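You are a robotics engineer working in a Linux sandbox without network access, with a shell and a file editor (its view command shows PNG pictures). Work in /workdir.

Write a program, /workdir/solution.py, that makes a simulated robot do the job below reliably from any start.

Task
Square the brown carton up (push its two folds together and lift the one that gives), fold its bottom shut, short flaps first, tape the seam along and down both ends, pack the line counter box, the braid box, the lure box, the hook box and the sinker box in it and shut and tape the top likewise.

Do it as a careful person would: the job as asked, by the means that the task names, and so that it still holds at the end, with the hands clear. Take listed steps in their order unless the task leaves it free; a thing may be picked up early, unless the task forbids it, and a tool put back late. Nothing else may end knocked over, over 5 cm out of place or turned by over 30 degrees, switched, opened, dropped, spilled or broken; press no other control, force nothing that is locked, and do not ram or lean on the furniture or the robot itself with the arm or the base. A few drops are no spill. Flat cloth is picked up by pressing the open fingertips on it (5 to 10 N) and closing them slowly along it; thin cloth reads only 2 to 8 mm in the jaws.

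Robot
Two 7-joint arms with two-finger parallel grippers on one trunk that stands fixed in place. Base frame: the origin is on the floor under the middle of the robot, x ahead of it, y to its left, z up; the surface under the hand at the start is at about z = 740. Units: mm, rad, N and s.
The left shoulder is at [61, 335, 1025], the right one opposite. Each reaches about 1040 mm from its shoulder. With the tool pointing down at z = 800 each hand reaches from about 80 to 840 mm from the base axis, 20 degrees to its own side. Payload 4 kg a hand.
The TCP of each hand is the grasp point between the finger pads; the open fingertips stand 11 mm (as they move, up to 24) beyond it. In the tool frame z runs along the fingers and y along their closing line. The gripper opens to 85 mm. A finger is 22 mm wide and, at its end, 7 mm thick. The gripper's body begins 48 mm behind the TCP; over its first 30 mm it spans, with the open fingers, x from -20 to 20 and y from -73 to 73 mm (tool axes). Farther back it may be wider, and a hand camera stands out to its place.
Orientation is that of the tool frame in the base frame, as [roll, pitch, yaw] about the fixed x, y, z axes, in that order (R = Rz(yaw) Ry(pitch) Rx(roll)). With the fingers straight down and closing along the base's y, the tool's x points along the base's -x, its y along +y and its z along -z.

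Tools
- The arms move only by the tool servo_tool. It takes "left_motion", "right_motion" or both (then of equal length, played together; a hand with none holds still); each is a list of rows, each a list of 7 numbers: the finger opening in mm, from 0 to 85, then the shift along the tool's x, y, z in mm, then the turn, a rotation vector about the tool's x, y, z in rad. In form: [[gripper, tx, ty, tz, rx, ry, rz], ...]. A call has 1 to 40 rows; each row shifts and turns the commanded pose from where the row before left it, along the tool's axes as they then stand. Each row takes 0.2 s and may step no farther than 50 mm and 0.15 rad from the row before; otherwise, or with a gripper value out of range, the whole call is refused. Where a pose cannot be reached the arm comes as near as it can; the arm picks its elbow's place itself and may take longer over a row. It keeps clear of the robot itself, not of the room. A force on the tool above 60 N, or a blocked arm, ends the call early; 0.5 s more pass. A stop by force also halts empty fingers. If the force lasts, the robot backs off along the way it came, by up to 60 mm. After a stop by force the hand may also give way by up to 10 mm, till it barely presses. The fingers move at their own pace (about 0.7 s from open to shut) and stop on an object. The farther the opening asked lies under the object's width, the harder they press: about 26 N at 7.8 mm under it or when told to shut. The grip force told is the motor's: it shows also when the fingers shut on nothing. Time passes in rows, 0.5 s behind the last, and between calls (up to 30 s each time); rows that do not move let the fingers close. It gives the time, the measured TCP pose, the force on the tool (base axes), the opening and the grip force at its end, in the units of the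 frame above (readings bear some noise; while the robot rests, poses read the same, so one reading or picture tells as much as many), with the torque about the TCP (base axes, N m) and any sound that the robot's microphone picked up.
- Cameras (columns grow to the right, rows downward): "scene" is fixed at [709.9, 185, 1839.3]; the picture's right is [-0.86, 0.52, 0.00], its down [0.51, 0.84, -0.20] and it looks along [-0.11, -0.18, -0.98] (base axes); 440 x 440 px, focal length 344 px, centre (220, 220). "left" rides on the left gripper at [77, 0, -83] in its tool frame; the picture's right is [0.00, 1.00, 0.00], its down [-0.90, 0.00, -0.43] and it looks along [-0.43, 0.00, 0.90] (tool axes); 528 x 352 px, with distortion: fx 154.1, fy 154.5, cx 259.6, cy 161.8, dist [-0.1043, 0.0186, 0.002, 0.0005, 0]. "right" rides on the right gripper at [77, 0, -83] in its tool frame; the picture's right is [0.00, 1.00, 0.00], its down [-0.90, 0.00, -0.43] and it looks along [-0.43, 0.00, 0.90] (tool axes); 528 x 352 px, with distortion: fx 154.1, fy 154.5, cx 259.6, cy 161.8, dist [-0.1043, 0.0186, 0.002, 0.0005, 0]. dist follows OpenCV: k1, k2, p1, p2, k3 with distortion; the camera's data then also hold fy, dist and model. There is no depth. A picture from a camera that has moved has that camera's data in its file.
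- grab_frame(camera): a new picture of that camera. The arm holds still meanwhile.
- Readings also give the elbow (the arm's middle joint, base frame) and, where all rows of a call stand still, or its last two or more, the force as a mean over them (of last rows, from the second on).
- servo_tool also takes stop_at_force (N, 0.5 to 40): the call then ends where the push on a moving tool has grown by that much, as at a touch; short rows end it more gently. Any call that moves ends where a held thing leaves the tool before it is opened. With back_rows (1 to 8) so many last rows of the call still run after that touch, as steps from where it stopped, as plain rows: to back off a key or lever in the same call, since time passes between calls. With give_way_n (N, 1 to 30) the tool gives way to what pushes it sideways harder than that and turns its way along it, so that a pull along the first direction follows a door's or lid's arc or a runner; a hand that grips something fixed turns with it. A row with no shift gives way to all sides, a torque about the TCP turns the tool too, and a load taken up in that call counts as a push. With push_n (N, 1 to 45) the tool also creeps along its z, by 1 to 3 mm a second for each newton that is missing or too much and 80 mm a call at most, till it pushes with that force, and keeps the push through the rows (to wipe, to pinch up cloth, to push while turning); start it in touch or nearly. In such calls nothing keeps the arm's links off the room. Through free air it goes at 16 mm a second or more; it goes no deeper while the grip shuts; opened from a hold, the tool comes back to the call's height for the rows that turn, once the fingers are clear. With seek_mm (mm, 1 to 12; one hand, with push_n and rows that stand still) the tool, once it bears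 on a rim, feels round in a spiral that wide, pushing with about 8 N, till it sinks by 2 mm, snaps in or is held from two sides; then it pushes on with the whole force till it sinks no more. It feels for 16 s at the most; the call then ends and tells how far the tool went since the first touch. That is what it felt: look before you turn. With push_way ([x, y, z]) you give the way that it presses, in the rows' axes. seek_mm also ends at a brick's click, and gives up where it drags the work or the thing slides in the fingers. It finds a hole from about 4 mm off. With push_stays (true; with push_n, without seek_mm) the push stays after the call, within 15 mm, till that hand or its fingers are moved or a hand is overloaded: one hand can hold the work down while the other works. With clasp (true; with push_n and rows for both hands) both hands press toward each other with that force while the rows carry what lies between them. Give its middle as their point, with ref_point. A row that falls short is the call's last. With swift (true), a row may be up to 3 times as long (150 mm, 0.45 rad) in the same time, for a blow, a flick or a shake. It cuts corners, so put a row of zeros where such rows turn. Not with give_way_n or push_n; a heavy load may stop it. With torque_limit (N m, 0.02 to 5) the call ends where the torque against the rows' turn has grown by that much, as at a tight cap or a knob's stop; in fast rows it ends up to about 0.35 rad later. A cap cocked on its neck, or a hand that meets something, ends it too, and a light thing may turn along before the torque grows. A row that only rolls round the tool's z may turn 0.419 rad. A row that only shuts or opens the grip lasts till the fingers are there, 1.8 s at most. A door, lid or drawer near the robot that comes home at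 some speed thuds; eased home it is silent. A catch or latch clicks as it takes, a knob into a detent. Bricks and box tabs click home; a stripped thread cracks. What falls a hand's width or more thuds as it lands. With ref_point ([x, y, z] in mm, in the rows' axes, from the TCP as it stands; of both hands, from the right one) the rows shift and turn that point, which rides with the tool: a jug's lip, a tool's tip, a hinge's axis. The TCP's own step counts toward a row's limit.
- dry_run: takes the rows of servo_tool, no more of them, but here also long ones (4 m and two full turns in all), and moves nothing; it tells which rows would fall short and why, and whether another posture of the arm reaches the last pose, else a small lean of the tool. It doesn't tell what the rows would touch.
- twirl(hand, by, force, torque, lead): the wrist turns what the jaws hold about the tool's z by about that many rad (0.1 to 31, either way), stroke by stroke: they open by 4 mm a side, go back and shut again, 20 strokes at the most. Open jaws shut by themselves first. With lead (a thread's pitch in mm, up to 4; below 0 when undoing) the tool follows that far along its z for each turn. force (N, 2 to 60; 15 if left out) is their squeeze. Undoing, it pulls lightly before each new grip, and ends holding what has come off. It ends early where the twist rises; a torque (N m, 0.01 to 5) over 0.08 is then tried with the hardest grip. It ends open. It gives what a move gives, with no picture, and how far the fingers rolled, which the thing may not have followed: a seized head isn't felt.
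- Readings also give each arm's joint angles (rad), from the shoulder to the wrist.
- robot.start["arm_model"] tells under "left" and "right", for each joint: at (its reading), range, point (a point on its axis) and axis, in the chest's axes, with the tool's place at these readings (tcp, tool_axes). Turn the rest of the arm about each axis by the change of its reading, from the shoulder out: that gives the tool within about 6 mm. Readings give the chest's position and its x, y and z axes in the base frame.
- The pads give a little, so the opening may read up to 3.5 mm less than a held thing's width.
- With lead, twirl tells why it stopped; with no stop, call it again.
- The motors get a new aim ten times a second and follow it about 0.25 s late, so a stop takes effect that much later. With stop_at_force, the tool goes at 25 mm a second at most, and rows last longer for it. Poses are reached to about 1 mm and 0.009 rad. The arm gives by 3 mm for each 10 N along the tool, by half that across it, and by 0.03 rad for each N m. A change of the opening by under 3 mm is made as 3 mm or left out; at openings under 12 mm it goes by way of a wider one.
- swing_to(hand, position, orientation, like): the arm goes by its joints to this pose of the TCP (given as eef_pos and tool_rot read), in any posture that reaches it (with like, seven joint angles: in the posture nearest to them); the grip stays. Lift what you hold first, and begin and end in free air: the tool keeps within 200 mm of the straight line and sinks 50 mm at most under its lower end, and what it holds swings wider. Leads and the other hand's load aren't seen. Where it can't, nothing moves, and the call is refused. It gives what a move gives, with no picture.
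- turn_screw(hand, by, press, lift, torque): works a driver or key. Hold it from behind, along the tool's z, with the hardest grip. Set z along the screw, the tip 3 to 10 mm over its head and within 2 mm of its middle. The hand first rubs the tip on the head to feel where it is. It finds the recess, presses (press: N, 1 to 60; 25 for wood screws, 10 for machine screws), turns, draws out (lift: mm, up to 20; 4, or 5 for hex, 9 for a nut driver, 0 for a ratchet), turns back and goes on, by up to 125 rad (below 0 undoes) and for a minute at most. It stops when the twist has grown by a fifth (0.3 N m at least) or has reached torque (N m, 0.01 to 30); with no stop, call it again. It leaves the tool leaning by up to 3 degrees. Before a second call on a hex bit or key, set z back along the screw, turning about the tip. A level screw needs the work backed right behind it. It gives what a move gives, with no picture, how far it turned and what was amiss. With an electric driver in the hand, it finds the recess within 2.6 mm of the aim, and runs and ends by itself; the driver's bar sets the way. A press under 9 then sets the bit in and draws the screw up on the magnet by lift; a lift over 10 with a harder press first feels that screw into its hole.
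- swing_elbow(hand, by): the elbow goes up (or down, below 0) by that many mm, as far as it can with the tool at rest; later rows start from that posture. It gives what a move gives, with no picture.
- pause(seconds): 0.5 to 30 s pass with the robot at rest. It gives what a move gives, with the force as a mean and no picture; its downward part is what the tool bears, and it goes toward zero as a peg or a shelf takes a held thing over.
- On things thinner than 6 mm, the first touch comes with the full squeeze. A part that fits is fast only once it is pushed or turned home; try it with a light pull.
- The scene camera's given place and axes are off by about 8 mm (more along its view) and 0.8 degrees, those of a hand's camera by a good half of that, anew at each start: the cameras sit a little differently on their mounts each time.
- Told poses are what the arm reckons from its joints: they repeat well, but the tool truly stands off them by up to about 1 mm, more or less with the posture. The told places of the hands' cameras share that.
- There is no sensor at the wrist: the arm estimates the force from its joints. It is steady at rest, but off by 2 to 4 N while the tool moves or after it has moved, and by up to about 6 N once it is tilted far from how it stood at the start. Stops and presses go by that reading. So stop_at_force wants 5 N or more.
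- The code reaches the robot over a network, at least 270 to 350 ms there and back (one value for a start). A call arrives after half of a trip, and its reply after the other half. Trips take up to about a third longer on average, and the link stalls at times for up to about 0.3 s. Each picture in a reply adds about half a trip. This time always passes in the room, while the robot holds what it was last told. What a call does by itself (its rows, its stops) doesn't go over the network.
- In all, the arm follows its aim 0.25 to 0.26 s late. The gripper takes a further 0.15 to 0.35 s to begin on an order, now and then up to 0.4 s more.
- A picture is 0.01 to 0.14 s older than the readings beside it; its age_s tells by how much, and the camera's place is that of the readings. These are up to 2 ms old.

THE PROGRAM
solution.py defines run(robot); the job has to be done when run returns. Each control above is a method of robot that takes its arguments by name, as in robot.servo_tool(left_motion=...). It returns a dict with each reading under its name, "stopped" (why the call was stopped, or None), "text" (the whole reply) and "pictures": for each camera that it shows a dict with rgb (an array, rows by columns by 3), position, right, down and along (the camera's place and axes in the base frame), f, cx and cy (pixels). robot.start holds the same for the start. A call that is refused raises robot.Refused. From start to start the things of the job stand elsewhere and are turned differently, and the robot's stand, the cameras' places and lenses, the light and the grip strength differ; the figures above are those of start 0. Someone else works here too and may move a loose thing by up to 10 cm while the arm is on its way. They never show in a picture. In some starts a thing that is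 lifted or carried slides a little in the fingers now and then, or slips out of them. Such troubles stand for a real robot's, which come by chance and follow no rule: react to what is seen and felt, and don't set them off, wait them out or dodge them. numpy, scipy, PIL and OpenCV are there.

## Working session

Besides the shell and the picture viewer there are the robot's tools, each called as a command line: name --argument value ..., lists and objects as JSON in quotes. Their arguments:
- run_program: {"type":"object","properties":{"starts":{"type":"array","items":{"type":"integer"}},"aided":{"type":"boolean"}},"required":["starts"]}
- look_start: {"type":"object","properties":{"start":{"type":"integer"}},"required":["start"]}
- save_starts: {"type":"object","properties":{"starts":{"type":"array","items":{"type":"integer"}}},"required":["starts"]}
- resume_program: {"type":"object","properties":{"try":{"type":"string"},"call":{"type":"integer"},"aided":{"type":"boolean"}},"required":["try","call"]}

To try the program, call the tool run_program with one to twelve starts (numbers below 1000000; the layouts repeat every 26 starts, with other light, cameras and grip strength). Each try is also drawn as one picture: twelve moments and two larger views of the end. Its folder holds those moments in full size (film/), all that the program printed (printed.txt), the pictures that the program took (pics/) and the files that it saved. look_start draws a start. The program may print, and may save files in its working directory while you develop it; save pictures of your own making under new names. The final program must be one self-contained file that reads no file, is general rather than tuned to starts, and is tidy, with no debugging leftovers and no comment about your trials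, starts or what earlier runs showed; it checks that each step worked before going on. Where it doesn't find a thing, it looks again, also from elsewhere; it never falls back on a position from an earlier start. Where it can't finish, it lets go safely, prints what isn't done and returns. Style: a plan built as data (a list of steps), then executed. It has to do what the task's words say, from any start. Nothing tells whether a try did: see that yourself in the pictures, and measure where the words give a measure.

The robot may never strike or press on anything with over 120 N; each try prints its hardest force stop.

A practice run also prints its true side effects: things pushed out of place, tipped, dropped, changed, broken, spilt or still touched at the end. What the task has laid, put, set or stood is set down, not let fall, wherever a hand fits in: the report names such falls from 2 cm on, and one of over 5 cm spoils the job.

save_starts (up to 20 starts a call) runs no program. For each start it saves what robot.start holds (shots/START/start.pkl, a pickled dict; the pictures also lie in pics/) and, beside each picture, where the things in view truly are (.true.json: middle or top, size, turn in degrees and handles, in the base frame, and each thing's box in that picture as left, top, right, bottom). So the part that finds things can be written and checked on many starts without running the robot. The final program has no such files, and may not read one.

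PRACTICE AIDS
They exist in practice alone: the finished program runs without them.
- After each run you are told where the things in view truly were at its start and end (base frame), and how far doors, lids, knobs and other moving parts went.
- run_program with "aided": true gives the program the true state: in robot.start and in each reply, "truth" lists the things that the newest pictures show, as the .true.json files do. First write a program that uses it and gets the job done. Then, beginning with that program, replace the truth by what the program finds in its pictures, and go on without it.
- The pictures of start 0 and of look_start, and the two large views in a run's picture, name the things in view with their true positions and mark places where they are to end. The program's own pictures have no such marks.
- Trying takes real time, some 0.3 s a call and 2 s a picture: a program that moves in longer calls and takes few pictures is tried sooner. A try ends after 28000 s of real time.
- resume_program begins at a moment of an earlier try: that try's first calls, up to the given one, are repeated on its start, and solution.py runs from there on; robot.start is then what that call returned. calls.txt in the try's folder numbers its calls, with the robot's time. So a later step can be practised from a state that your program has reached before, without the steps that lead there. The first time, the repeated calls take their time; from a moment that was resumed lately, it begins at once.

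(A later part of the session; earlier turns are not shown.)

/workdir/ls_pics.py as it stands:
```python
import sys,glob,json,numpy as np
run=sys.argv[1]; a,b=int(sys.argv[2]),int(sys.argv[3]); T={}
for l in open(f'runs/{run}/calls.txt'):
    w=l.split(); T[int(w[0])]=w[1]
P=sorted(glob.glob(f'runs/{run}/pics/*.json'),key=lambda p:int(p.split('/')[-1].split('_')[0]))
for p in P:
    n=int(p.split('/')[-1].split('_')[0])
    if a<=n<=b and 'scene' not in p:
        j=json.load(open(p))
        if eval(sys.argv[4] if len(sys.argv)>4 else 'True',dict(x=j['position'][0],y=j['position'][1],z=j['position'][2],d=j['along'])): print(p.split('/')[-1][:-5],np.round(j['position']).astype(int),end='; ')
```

View /workdir/v/i.png

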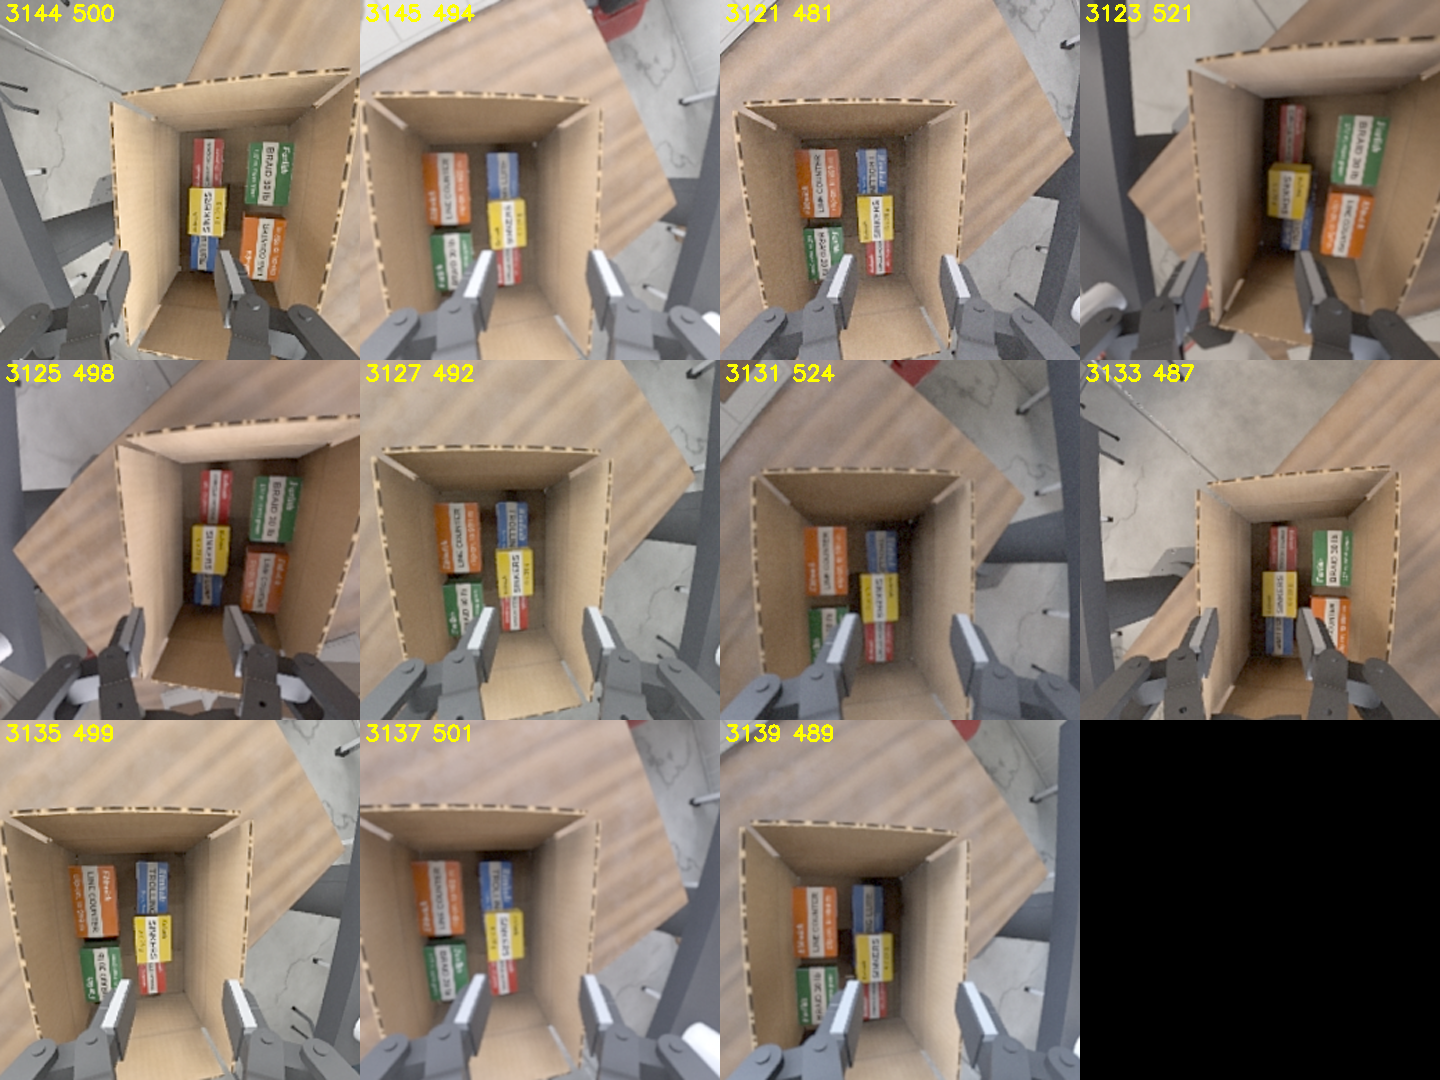

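View /workdir/v/f.png

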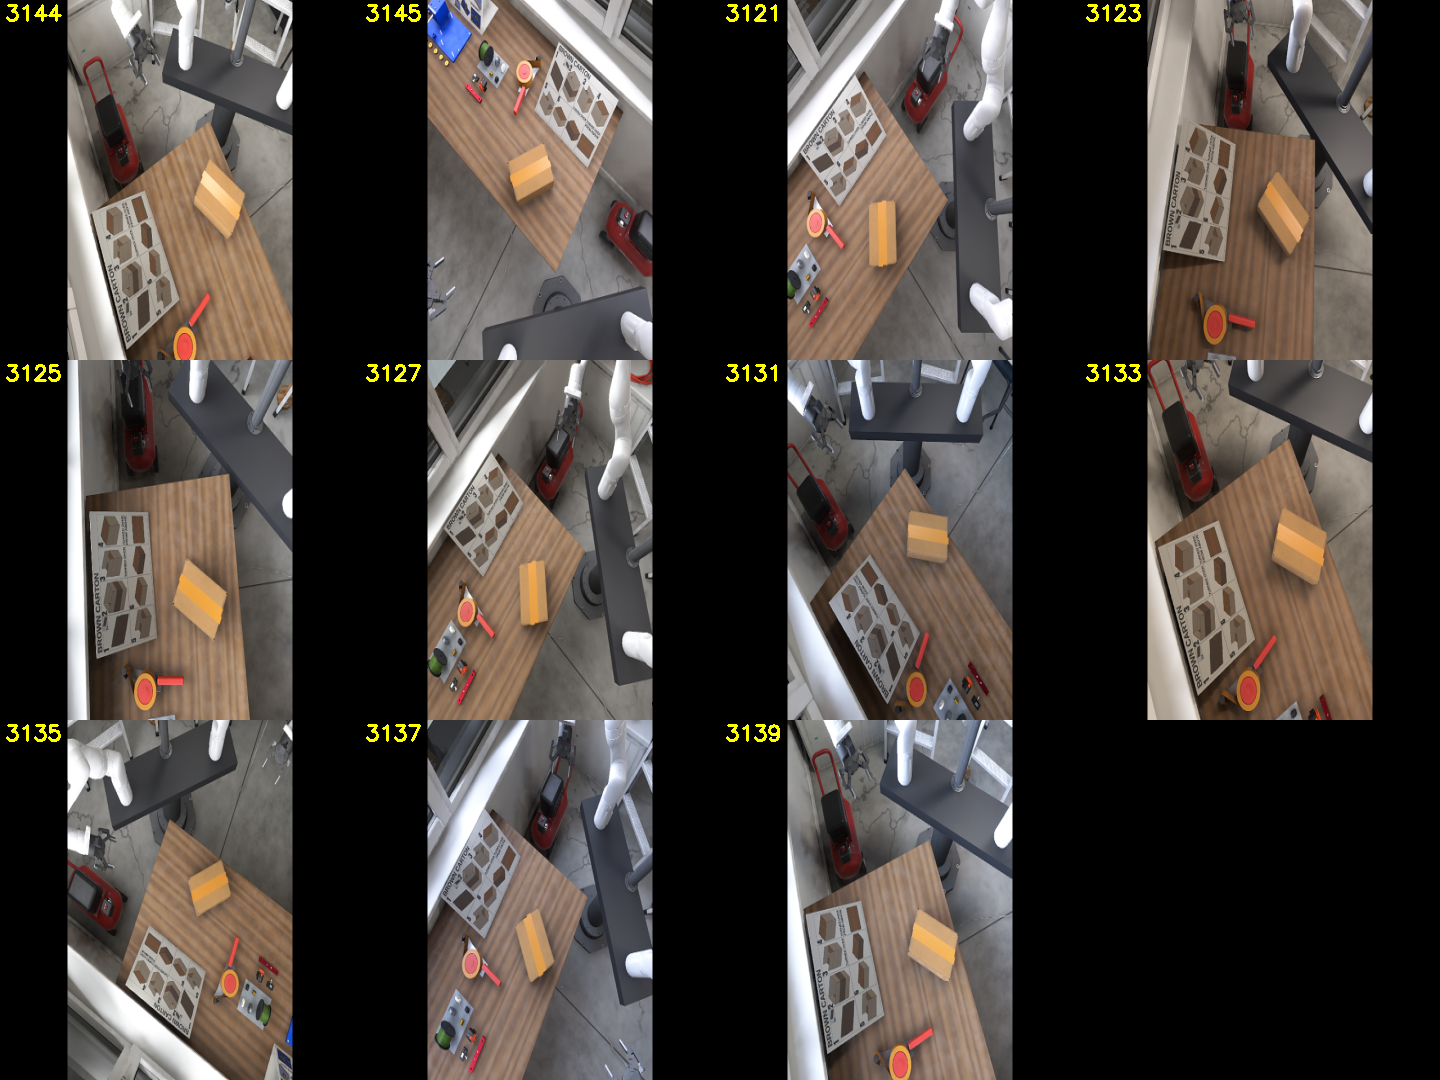

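View /workdir/runs/086_start3129/film.png

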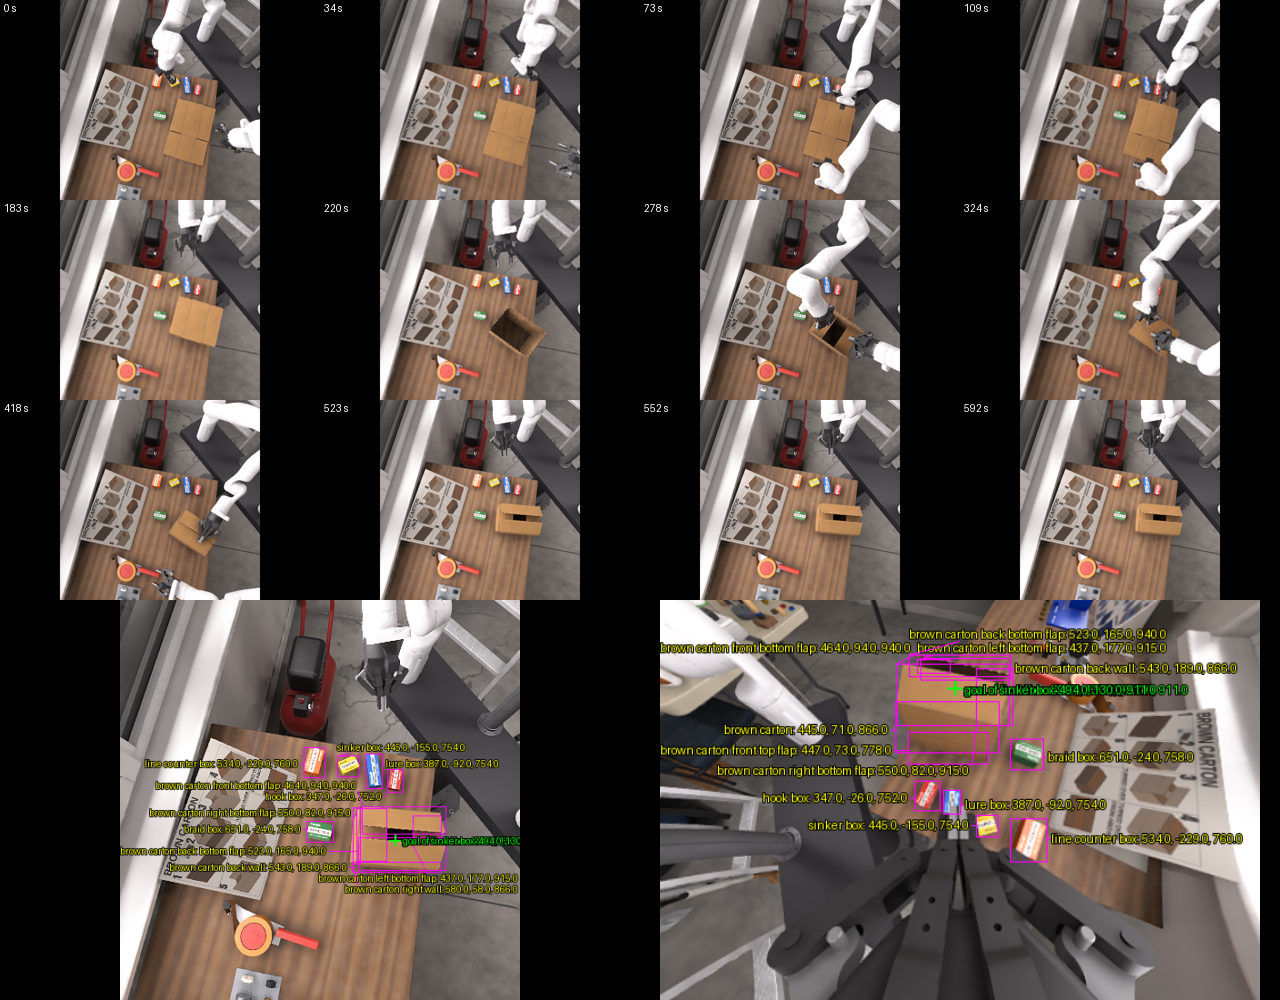

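View /workdir/v/e1.png

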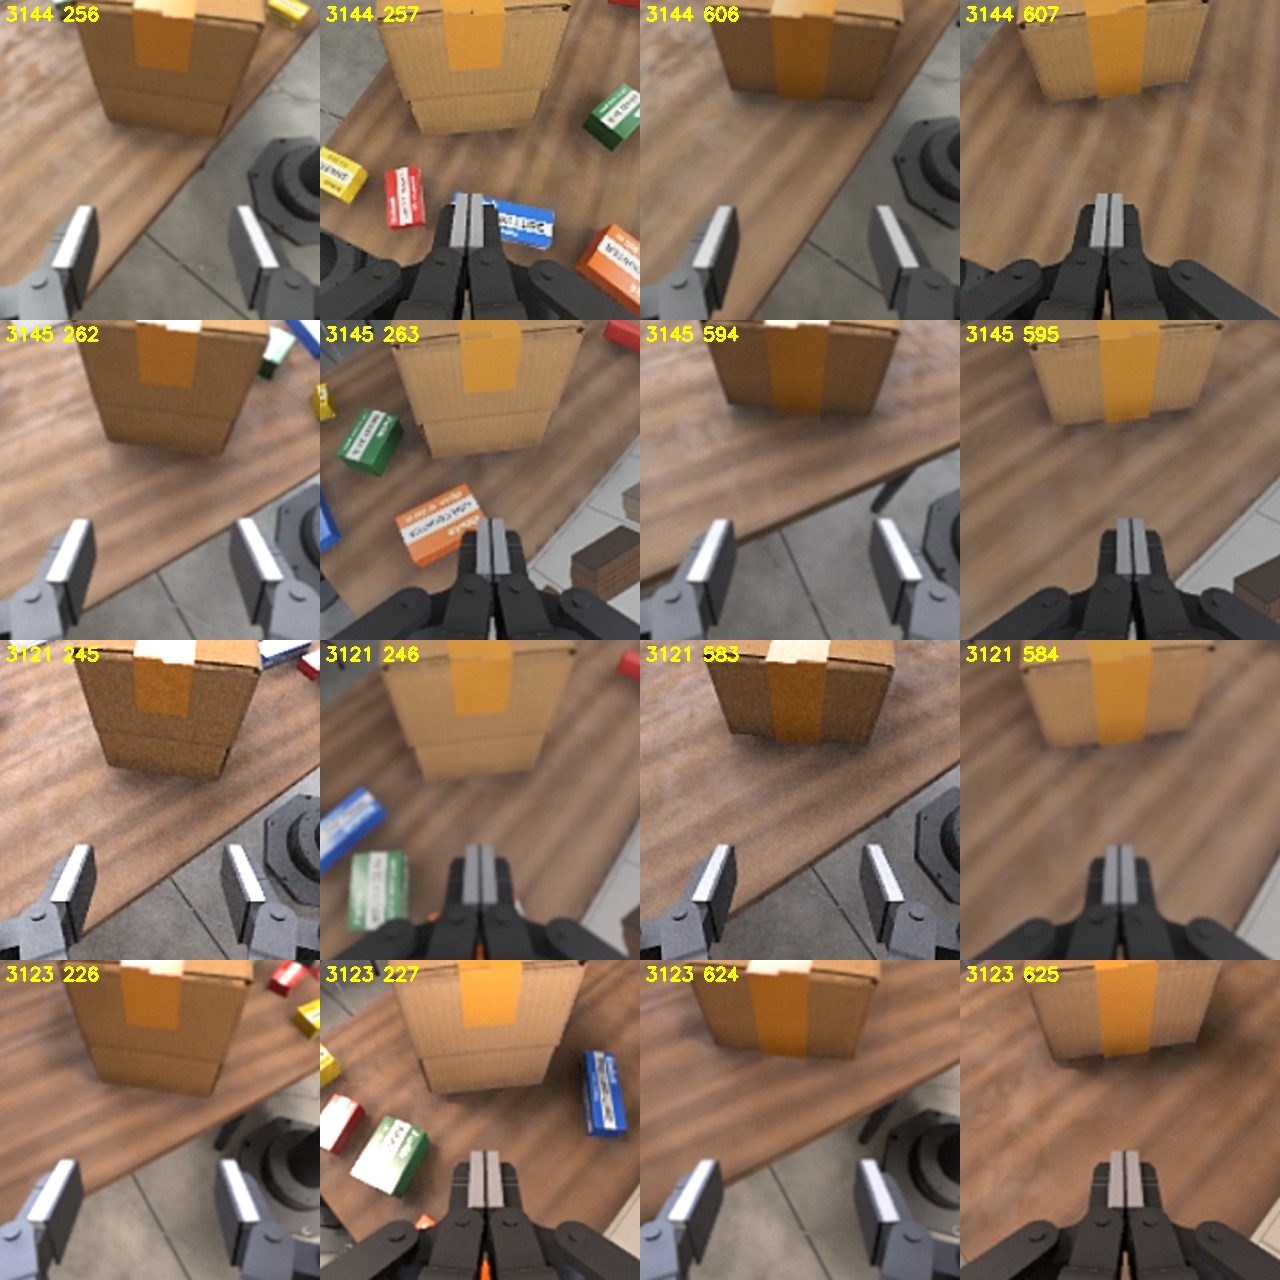

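```bash
cd /workdir && sed -n 140,196p runs/086_start3129/calls.txt | tr '\n' ';'; echo; python ls_pics.py 086_start3129 150 196; ls runs/086_start3129/film; cat src/20_arms.py
```

```text
140 395.5 s dry_run;141 398.1 s servo_tool;142 401.2 s servo_tool;143 401.6 s grab_frame;144 402.1 s grab_frame;145 402.6 s grab_frame;146 410.6 s swing_to;147 415.3 s swing_to;148 415.6 s dry_run;149 416.0 s dry_run;150 417.5 s servo_tool;151 417.9 s grab_frame;152 418.4 s grab_frame;153 420.2 s servo_tool;154 422.2 s servo_tool;155 424.9 s servo_tool;156 425.2 s grab_frame;157 431.2 s servo_tool;158 431.5 s dry_run;159 435.8 s servo_tool;160 436.1 s grab_frame;161 436.9 s grab_frame;162 437.5 s grab_frame;163 438.0 s grab_frame;164 447.1 s servo_tool;165 449.2 s servo_tool;166 457.4 s servo_tool;167 459.9 s servo_tool;168 462.3 s servo_tool;169 462.6 s grab_frame;170 463.2 s grab_frame;171 463.6 s grab_frame;172 469.5 s servo_tool;173 469.9 s dry_run;174 475.0 s servo_tool;175 475.3 s grab_frame;176 480.1 s servo_tool;177 481.6 s servo_tool;178 484.4 s servo_tool;179 486.8 s servo_tool;180 487.1 s grab_frame;181 487.6 s grab_frame;182 492.2 s servo_tool;183 492.6 s dry_run;184 496.6 s servo_tool;185 500.6 s servo_tool;186 501.0 s dry_run;187 506.0 s servo_tool;188 506.3 s dry_run;189 508.5 s servo_tool;190 508.9 s dry_run;191 510.9 s servo_tool;192 511.2 s grab_frame;193 511.7 s grab_frame;194 512.2 s grab_frame;195 521.4 s dry_run;196 522.4 s servo_tool;
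158_left [ 568  300 1065]; 159_right [ 579   45 1136]; 163_left [ 429  476 1195]; 164_right [ 579   45 1136]; 169_left [ 429  476 1195]; 170_right [ 493  192 1029]; 177_left [847 274 954]; 181_left [902 207 886]; 185_left [ 518  -42 1116]; 187_left [ 518  -42 1115]; 188_right [ 493  192 1029]; 196_left [ 365  342 1086]; 00_0s.png
01_34s.png
02_73s.png
03_109s.png
04_183s.png
05_220s.png
06_278s.png
07_324s.png
08_418s.png
09_523s.png
10_552s.png
11_592s.png

# ---------------------------------------------------------------- the arms

WRIST = 309.5                 # from the wrist's centre to the TCP
LENS = vec(77, 0, -83)        # the hand camera in the tool frame
DOWN = frame(-Z, X)


def tip(opening):
    """How far the fingertips stand beyond the TCP."""
    return 24 - 57 * (1 - np.sqrt(1 - (opening / 114 - 0.11) ** 2))


def wrist(M):
    return M[:3, 3] - WRIST * M[:3, 2]


def hand_at(place, rotation, point):
    """The tool pose that brings this point of the hand to a place."""
    return pose(place - rotation @ np.asarray(point, float), rotation)


def hand_on(place, normal, rotation, opening=0):
    """The tool pose in which the fingertips' nearest edge touches a surface."""
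    stand_off = 11 * abs(normal @ rotation[:, 0]) + (opening / 2 + 7) * abs(normal @ rotation[:, 1])
    return hand_at(place + stand_off * normal, rotation, (0, 0, tip(opening)))


def camera_at(place, target, up=Z):
    return hand_at(place, frame(target - place, up), LENS)


def hand_points(opening):
    """Points on the hand's outline in the tool frame."""
    half, end = opening / 2, tip(opening)
    lower, upper = min(half + 33, 73), 63 + opening / 9
    profile = np.array([(11, half, end), (11, half + 7, end), (11, half + 9, -12), (18, half + 12, -18),
                        (18, lower, -21), (18, upper, -78)])
    finger = [*np.linspace(profile[:-1], profile[1:], 4).reshape(-1, 3), (20, 15, -48)]
    fittings = [(64, 13, -95), (88, 13, -82), (99, 13, -100), (-56, 22, -80), (-56, 22, -116),
                (50, 47, -140), (84, 16, -140), (84, 47, -140), (84, 47, -162)]
    return np.array([(sx * x, sy * y, z) for x, y, z in finger for sx in (1, -1) for sy in (1, -1)]
                    + [(x, sy * y, z) for x, y, z in fittings for sy in (1, -1)]
                    + [(39 * cos(a), 39 * sin(a), -s) for s in range(100, 290, 20) for a in range(0, 360, 45)], float)


class Chain:
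    """Kinematics of one arm."""

    def __init__(self, start, hand):
        model = start['arm_model'][hand]
        chest = pose(start['chest position'], np.array(start['chest axes']).T)
        self.zero = np.array(model['at'])
        self.low, self.high = np.array(model['range']).T
        self.points = apply(chest, model['point'])
        self.axes = np.array([chest[:3, :3] @ unit(axis) for axis in model['axis']])
        x, _, z = np.array(model['tool_axes'])
        self.tool = chest @ pose(model['tcp'], frame(z, x))
        self.shoulder = self.points[1]

    def forward(self, q):
        """The tool's pose, and each joint's place and axis."""
        R, shift = np.eye(3), np.zeros(3)
        points, axes = np.empty((7, 3)), np.empty((7, 3))
        for i in range(7):
            points[i], axes[i] = R @ self.points[i] + shift, R @ self.axes[i]
            R = R @ from_rotvec(self.axes[i] * (q[i] - self.zero[i]))
            shift = points[i] - R @ self.points[i]
        return pose(shift, R) @ self.tool, points, axes

    def solve(self, goal, q, rounds, centring=0.0):
        """Joint angles near q that reach the goal, or None."""
        low, high = self.low + 0.03, self.high - 0.03
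        for k in range(rounds):
            M, points, axes = self.forward(q)
            error = np.r_[(goal[:3, 3] - M[:3, 3]) / 300, to_rotvec(goal[:3, :3] @ M[:3, :3].T)]
            if np.linalg.norm(error) < 1e-3 and (k > 8 or not centring):
                break
            J = np.vstack([np.cross(axes, M[:3, 3] - points).T / 300, axes.T])
            pull = -centring * ((2 * q - low - high) / (high - low)) ** 5 * (np.arange(7) != 3)
            for _ in range(2):
                step = pull + J.T @ np.linalg.solve(J @ J.T + 1e-3 * np.eye(6), error - J @ pull)
                stuck = ((q >= high) & (step > 0)) | ((q <= low) & (step < 0))
                if not stuck.any():
                    break
                J = J * ~stuck
            q = np.clip(q + step * min(1, 0.4 / (np.abs(step).max() + 1e-9)), low, high)
        return q if np.linalg.norm(error) < 7e-3 else None

    def follow(self, path, q):
        """The postures along a path, or None where it leaves the arm's reach."""
        track = [q]
        for A, B in zip(path, path[1:]):
            count = in_steps(A, B, 60, 18)
            for i in range(count):
                q = self.solve(between(A, B, (i + 1) / count), q, 16)
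                if q is None:
                    return None
                track.append(q)
        return np.array(track)

    def joint_room(self, track):
        """How near a joint comes to its end."""
        return np.minimum(track - self.low, self.high - track).min()

    def ease(self, track, taken):
        """A mark for postures: high for joints far from their ends, a bent wrist, an elbow up and out, and a free arm."""
        room = min(self.joint_room(track), 0.15 + np.abs(track[:, 5]).min() / 2)
        links = np.array([self.links(q) for q in track[::-2]])
        free = distances(links.reshape(-1, 3), taken).min() - 48
        outwards = np.cross(Z, links[:, -1] - self.shoulder) * np.sign(self.shoulder[1])
        elbow_out = ((links[:, 3] - self.shoulder) * outwards).sum(axis=1) / np.linalg.norm(outwards, axis=1)
        return (min(room, 0.35) + min(links[:, 3, 2].min() - 1250, 0) / 1000 + min(elbow_out.min() + 60, 0) / 800
                + min(free - 30, 0) / 150)

    def links(self, q):
        """Points along the arm from the middle of the upper arm to the wrist."""
        joints = self.forward(q)[1]
        return np.vstack([np.linspace(joints[2], joints[3], 4), np.linspace(joints[3], joints[5], 7)])

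    def postures(self, path, now, taken=()):
        """Marks and postures at the start of a path from which it can be followed, the best first."""
        seeds = [vec(a, 0.8, -a, 1.2, b, c, d) for a in (-0.5, 0.5) for b, c in ((0, 1), (0, -1), (1.8, 1), (-1.8, 1))
                 for d in (-1.8, 1.8)]
        found = []
        for seed in [now] + seeds:
            q = self.solve(path[0], seed, 60, centring=0.1)
            if q is not None and q[1] > -0.3 and all(np.abs(q - other).max() > 0.3 for _, other in found):
                track = self.follow(path, q)
                if track is not None:
                    change = 0.07 * np.abs(q - now)[:6].max() + 0.01 * abs(q - now)[6]
                    found.append((self.ease(track, taken) - change, q))
        return sorted(found, key=lambda item: -item[0])

    def legs(self, a, b):
        """The straight way between two postures, in pieces over which the tool keeps near a straight line."""
        if np.abs(b - a).max() < 1e-6:
            return []
        track = np.linspace(a, b, 3 + int(np.abs(b - a).max() / 0.1))
        places = np.array([self.forward(q)[0][:3, 3] for q in track])
        strays = np.linalg.norm(places - np.linspace(places[0], places[-1], len(track)), axis=1).max()
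        if strays < 160 and places[:, 2].min() > places[[0, -1], 2].min() - 35:
            return [track]
        return self.legs(a, (a + b) / 2) + self.legs((a + b) / 2, b)

    def spare_reach(self, *poses):
        """How much farther the arm could stretch at the worst of these tool poses."""
        return min(728 - np.linalg.norm(wrist(M) - self.shoulder) for M in poses)


class Arms:
    """Moves the two arms and keeps what they last told."""

    def __init__(self, robot, obstacles):
        self.robot, self.obstacles = robot, obstacles
        self.chain = {hand: Chain(robot.start, hand) for hand in HANDS}
        self.told = robot.start
        self.aim = {hand: self.pose(hand) for hand in HANDS}
        self.opening = dict.fromkeys(HANDS, 85)
        self.load = dict.fromkeys(HANDS, ())      # blocks in the tool frame of what each hand carries
        self.least_width = dict.fromkeys(HANDS, 0)
        self.margin = 25                          # how far a way through free air keeps off things

    def pose(self, hand):
        return pose(self.told[hand + '_eef_pos'], Rotation.from_euler('xyz', self.told[hand + '_tool_rot']).as_matrix())

    def joints(self, hand):
        return np.array(self.told[hand + '_joint angles'])

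    def force(self, hand):
        return np.array(self.told[hand + '_force'])

    def width(self, hand):
        return self.told[hand + '_grip_width']

    def heard(self, sound):
        """Whether this was the last sound of the last call."""
        return bool(re.search(r'heard:.*%s\W*$' % sound, self.told['text'], re.MULTILINE))

    def body(self, hand, posture=None):
        """Blocks that hold the arm and its hand, as they stand or in another posture."""
        M, joints, _ = self.chain[hand].forward(self.joints(hand) if posture is None else posture)
        M = self.pose(hand) if posture is None else M
        half = self.width(hand) / 2
        return [rod(joints[1], joints[3], 55), rod(joints[3], joints[5], 50),
                block(M, (-45, 45), (-45, 45), (-WRIST - 45, -80)), block(M, (-56, 99), (-30, 30), (-162, -85)),
                block(M, (-20, 20), (-72, 72), (-85, -46))] + [
                part for side in (1, -1) for part in (block(M, (-20, 20), (side * (half - 12), side * 72), (-46, -15)),
                                                      block(M, (-11, 11), (side * half, side * (half + 9)), (-15, 22)))]

    def note(self, reply, **aims):
        """Take in the reply to a call that was to bring hands to these poses.  False if it did not.

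        A stop makes the robot hold each hand where it then stands, an idle one too.
        """
        if reply['stopped']:
            self.aim.update({hand: self.pose(hand) for hand in HANDS if hand not in aims})
        self.told = reply
        arrived = not reply['stopped'] and 'out of reach' not in reply['text']
        self.aim.update(aims if arrived else {hand: self.pose(hand) for hand in aims})
        for hand in HANDS:
            if self.load[hand] and self.width(hand) < self.least_width[hand]:
                self.load[hand] = ()
                print('At %.0f s a thing has slipped out of the %s hand.' % (reply['time_s'], hand))
                raise Lost('the %s hand has lost what it held' % hand)
        return arrived

    def wait(self, seconds):
        for left in np.arange(seconds, 0, -30):
            self.note(self.robot.pause(seconds=float(min(left, 30))))

    def stopped_idly(self, hands):
        """Whether the last call ended only because a pushing finger lost touch or a joint fell behind."""
        why = self.told['stopped'] or ''
        unloaded = all(np.linalg.norm(self.force(hand)) < 12 for hand in hands)
        return 'left the tool' in why or ('blocked' in why and unloaded)

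    def rows(self, hand, poses):
        steps = [inverse(A) @ B for A, B in zip([self.aim[hand]] + poses, poses)]
        return [[float(v) for v in (self.opening[hand], *S[:3, 3], *to_rotvec(S[:3, :3]))] for S in steps]

    def go(self, speed=150, spin=34, rest=0, guard=None, **ways):
        """Lead the named hands through poses together, at mm/s and degrees/s.  False if it ended early."""
        ways = {hand: way if isinstance(way, list) else [way] for hand, way in ways.items()}
        plan = {hand: [self.aim[hand]] for hand in ways}
        for k in range(max(map(len, ways.values()))):
            legs = {hand: (plan[hand][-1], way[min(k, len(way) - 1)]) for hand, way in ways.items()}
            count = max(in_steps(*leg, speed / 5, spin / 5) for leg in legs.values())
            for hand, leg in legs.items():
                plan[hand] += [between(*leg, (i + 1) / count) for i in range(count)]
        plan = {hand: poses[1:] + poses[-1:] * rest for hand, poses in plan.items()}
        options = {'stop_at_force': guard} if guard else {}
        stops = 0
        while all(plan.values()):
            reply = self.robot.servo_tool(**{hand + '_motion': self.rows(hand, poses[:40]) for hand, poses in plan.items()},
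                                          **options)
            if self.note(reply, **{hand: poses[:40][-1] for hand, poses in plan.items()}):
                plan = {hand: poses[40:] for hand, poses in plan.items()}
            elif stops < 4 and self.stopped_idly(plan):
                stops, row = stops + 1, max(0, int(re.search(r'row (\d+)', reply['stopped']).group(1)) - 1)
                plan = {hand: [between(self.aim[hand], poses[row], s) for s in (0.2, 0.4, 0.6, 0.8)] + poses[row:]
                        for hand, poses in plan.items()}
            else:
                return False
        return True

    def move(self, **how):
        """As go, for a move that has to run to its end."""
        if not self.go(**how):
            raise Trouble('a move ended early (%s)' % (self.told['stopped'] or 'out of reach'))

    def grip(self, **openings):
        self.opening.update(openings)
        self.go(rest=4, **{hand: self.aim[hand] for hand in openings})

    def reaches(self, hand, path):
        """Whether the robot itself can follow a path from its present posture."""
        poses = [self.aim[hand]] + path
        legs = [i + 1 for i in range(len(path))]
        length = np.cumsum([apart(poses[i - 1], poses[i]) for i in legs], axis=0)
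        count = min(40, int(((length[:, 0] < 3900) & (length[:, 1] < 700)).sum()))
        reply = self.robot.dry_run(**{hand + '_motion': self.rows(hand, path[:count])})
        return 'would fall short: row' not in reply['text']

    def clear(self, hand, track):
        """Whether arm, hand and load keep off everything in these postures; near the ends less room will do."""
        other, chain = OTHER[hand], self.chain[hand]
        blocks = self.obstacles() + self.body(other) + [(self.pose(other) @ M, half) for M, half in self.load[other]]
        shape = np.vstack([hand_points(self.opening[hand]), outline(self.load[hand], 4)])
        points = np.array([np.vstack([chain.links(q), apply(chain.forward(q)[0], shape)]) for q in track])
        room = distances(points.reshape(-1, 3), blocks).reshape(len(track), -1)
        room = np.minimum(room[:, :11].min(axis=1) - 48, room[:, 11:].min(axis=1))
        needs = [min(room[end] - 3, room[end] / 2) + np.linalg.norm(points[:, 11] - points[end, 11], axis=1) / 5
                 for end in (0, -1)]
        return room[-1] > -5 and (room >= np.minimum(np.minimum(*needs), self.margin)).all()

    def roomy(self, hand, poses):
        """The first of these poses that is within reach and well off everything, or the nearest to that."""
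        blocks, shape = self.obstacles() + self.body(OTHER[hand]), hand_points(self.opening[hand])
        return max(poses, key=lambda M: min(self.chain[hand].spare_reach(M), 5,
                                            distances(apply(M, shape), blocks).min() - 25))

    def aloft(self, hand, M, height):
        """A pose raised, and drawn towards the shoulder as far as it takes to stay within reach."""
        chain = self.chain[hand]
        toward = unit((chain.shoulder - M[:3, 3]) * (1, 1, 0))
        poses = [pose(height * Z + back * toward) @ M for back in range(0, 200, 10)]
        return next((M for M in poses if chain.spare_reach(M) > 10), poses[-1])

    def travel(self, hand, path, later=(), others=()):
        """Bring a hand through free air to the start of a path.

        The posture has to suit all of the path.  As far as can be, it also suits the later poses
        and leaves the other arm room for the poses named as others.
        """
        other = OTHER[hand]
        taken = self.body(other)
        for _, q in self.postures(other, others)[:1] if others else ():
            taken += self.body(other, q) + self.body(other, self.chain[other].follow(others, q)[-1])
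        near = distances(apply(path[0], hand_points(self.opening[hand])), self.obstacles()).min() < 70
        leads = [[self.aloft(hand, path[0], height)] for height in (90, 180)]
        for lift, margin in ((0, 25), (130, 25), (0, 10), (130, 10), (0, 2)):
            self.margin = margin
            if lift:
                self.glide(hand, [self.aloft(hand, self.aim[hand], lift)], -1)
            if self.glide(hand, path, -1 if self.load[hand] else 0.15, later, taken):
                return
            best = self.postures(hand, path, later, taken)
            if best and best[0][0] < 0.25 and self.glide(hand, path, best[0][0] - 0.05, later, taken):
                return
            for lead in (*leads, []) if near else ([], *leads):
                goals = self.postures(hand, lead + path, later, taken) if lead else best
                if self.swing(hand, lead + path, goals) and (not lead or self.glide(hand, path, -1)):
                    return
            if self.glide(hand, path, -1):
                return
        raise NoWay('the %s arm finds no way to %s' % (hand, path[0][:3, 3].round()))

    def postures(self, hand, path, later=(), taken=()):
        """Marks and postures for a path and the later poses, or failing that for the path alone."""
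        chain, now = self.chain[hand], self.joints(hand)
        return later and chain.postures([*path, *later], now, taken) or chain.postures(path, now, taken)

    def glide(self, hand, path, ease, later=(), taken=()):
        """Go to the start of a path in the present posture, if that is good for it."""
        chain, start, goal = self.chain[hand], self.aim[hand], path[0]
        top = max(start[2, 3], goal[2, 3])
        for extra in (None, 0, 50, 100, 170):
            via = [] if extra is None else [self.aloft(hand, M, top + extra - M[2, 3]) for M in (start, goal)]
            lead = chain.follow([start] + via + [goal], self.joints(hand))
            if lead is None or not self.clear(hand, lead):
                continue
            rest = chain.follow([*path, *later], lead[-1])
            if rest is not None and chain.ease(rest, taken) > ease and self.reaches(hand, via + path):
                return self.go(**{hand: via + [goal]}, speed=220, spin=40)
        return False

    def swing(self, hand, path, goals):
        """Go to the start of a path by the joints, into one of these marked postures.

        On the way the arm may be raised by some share towards a pose in which the hand is high above everything.
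        Postures with a joint near its end are left out, for the robot may take another one in their stead.
        """
        chain, now = self.chain[hand], self.joints(hand)
        room = max(self.margin, 12) / 100
        goals = [q for _, q in goals if np.delete(np.minimum(q - chain.low, chain.high - q), 3).min() > room]
        for goal, lift in itertools.product(goals[:3], (0, 0.5, 1)):
            high = [q + lift * (vec(0, 0.3, 0, 1.3, 0, 0, 0) - q) * (0, 1, 0, 1, 0, 0, 0) for q in (now, goal)]
            legs = [leg for a, b in zip([now] + high, high + [goal]) for leg in chain.legs(a, b)]
            if not self.clear(hand, np.concatenate(legs)):
                continue
            for leg in legs:
                M = path[0] if leg is legs[-1] else chain.forward(leg[-1])[0]
                try:
                    reply = self.robot.swing_to(hand=hand, position=M[:3, 3].tolist(), like=leg[-1].tolist(),
                                                orientation=Rotation.from_matrix(M[:3, :3]).as_euler('xyz').tolist())
                except self.robot.Refused:
                    break
                if not self.note(reply, **{hand: M}) or np.abs(self.joints(hand) - leg[-1]).max() > 0.6:
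                    return False
            else:
                return self.reaches(hand, path)
            if leg is not legs[0]:
                return False
        return False
```

```bash
cd /workdir && ls runs/086_start3129/pics | grep png | awk -F_ '$1>=168 && $1<=200' | tr '\n' ' '; python - <<'E'
import cv2,glob,numpy as np
P=sorted(glob.glob('runs/086_start3129/pics/*.png'))
P=[p for p in P if 168<=int(p.split('/')[-1].split('_')[0])<=198]
ims=[]
for p in P:
    im=cv2.imread(p); h,w=im.shape[:2]
    s=300/h; im=cv2.resize(im,(int(w*s),300)); pad=np.zeros((300,450,3),np.uint8); pad[:,:im.shape[1]]=im[:,:450]
    cv2.putText(pad,p.split('/')[-1],(5,20),0,0.6,(0,255,255),2); ims.append(pad)
ims+=[ims[0]*0]*(-len(ims)%3)
cv2.imwrite('v/x.png',np.vstack([np.hstack(ims[i:i+3]) for i in range(0,len(ims),3)]))
a=cv2.imread('v/e2.png'); b=cv2.imread('v/e3.png')
a=cv2.resize(a,None,fx=.55,fy=.55,interpolation=cv2.INTER_AREA); b=cv2.resize(b,None,fx=.55,fy=.55,interpolation=cv2.INTER_AREA)
pad=np.zeros_like(a); pad[:b.shape[0],:b.shape[1]]=b[:a.shape[0],:a.shape[1]]
cv2.imwrite('v/e23.png',np.hstack([a,pad])); print(a.shape,b.shape)
E
```

```text
168_scene.png 169_left.png 170_right.png 176_scene.png 177_left.png 181_left.png 185_left.png 186_scene.png 187_left.png 188_right.png 195_scene.png 196_left.png 197_right.png (704, 704, 3) (528, 704, 3)
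```

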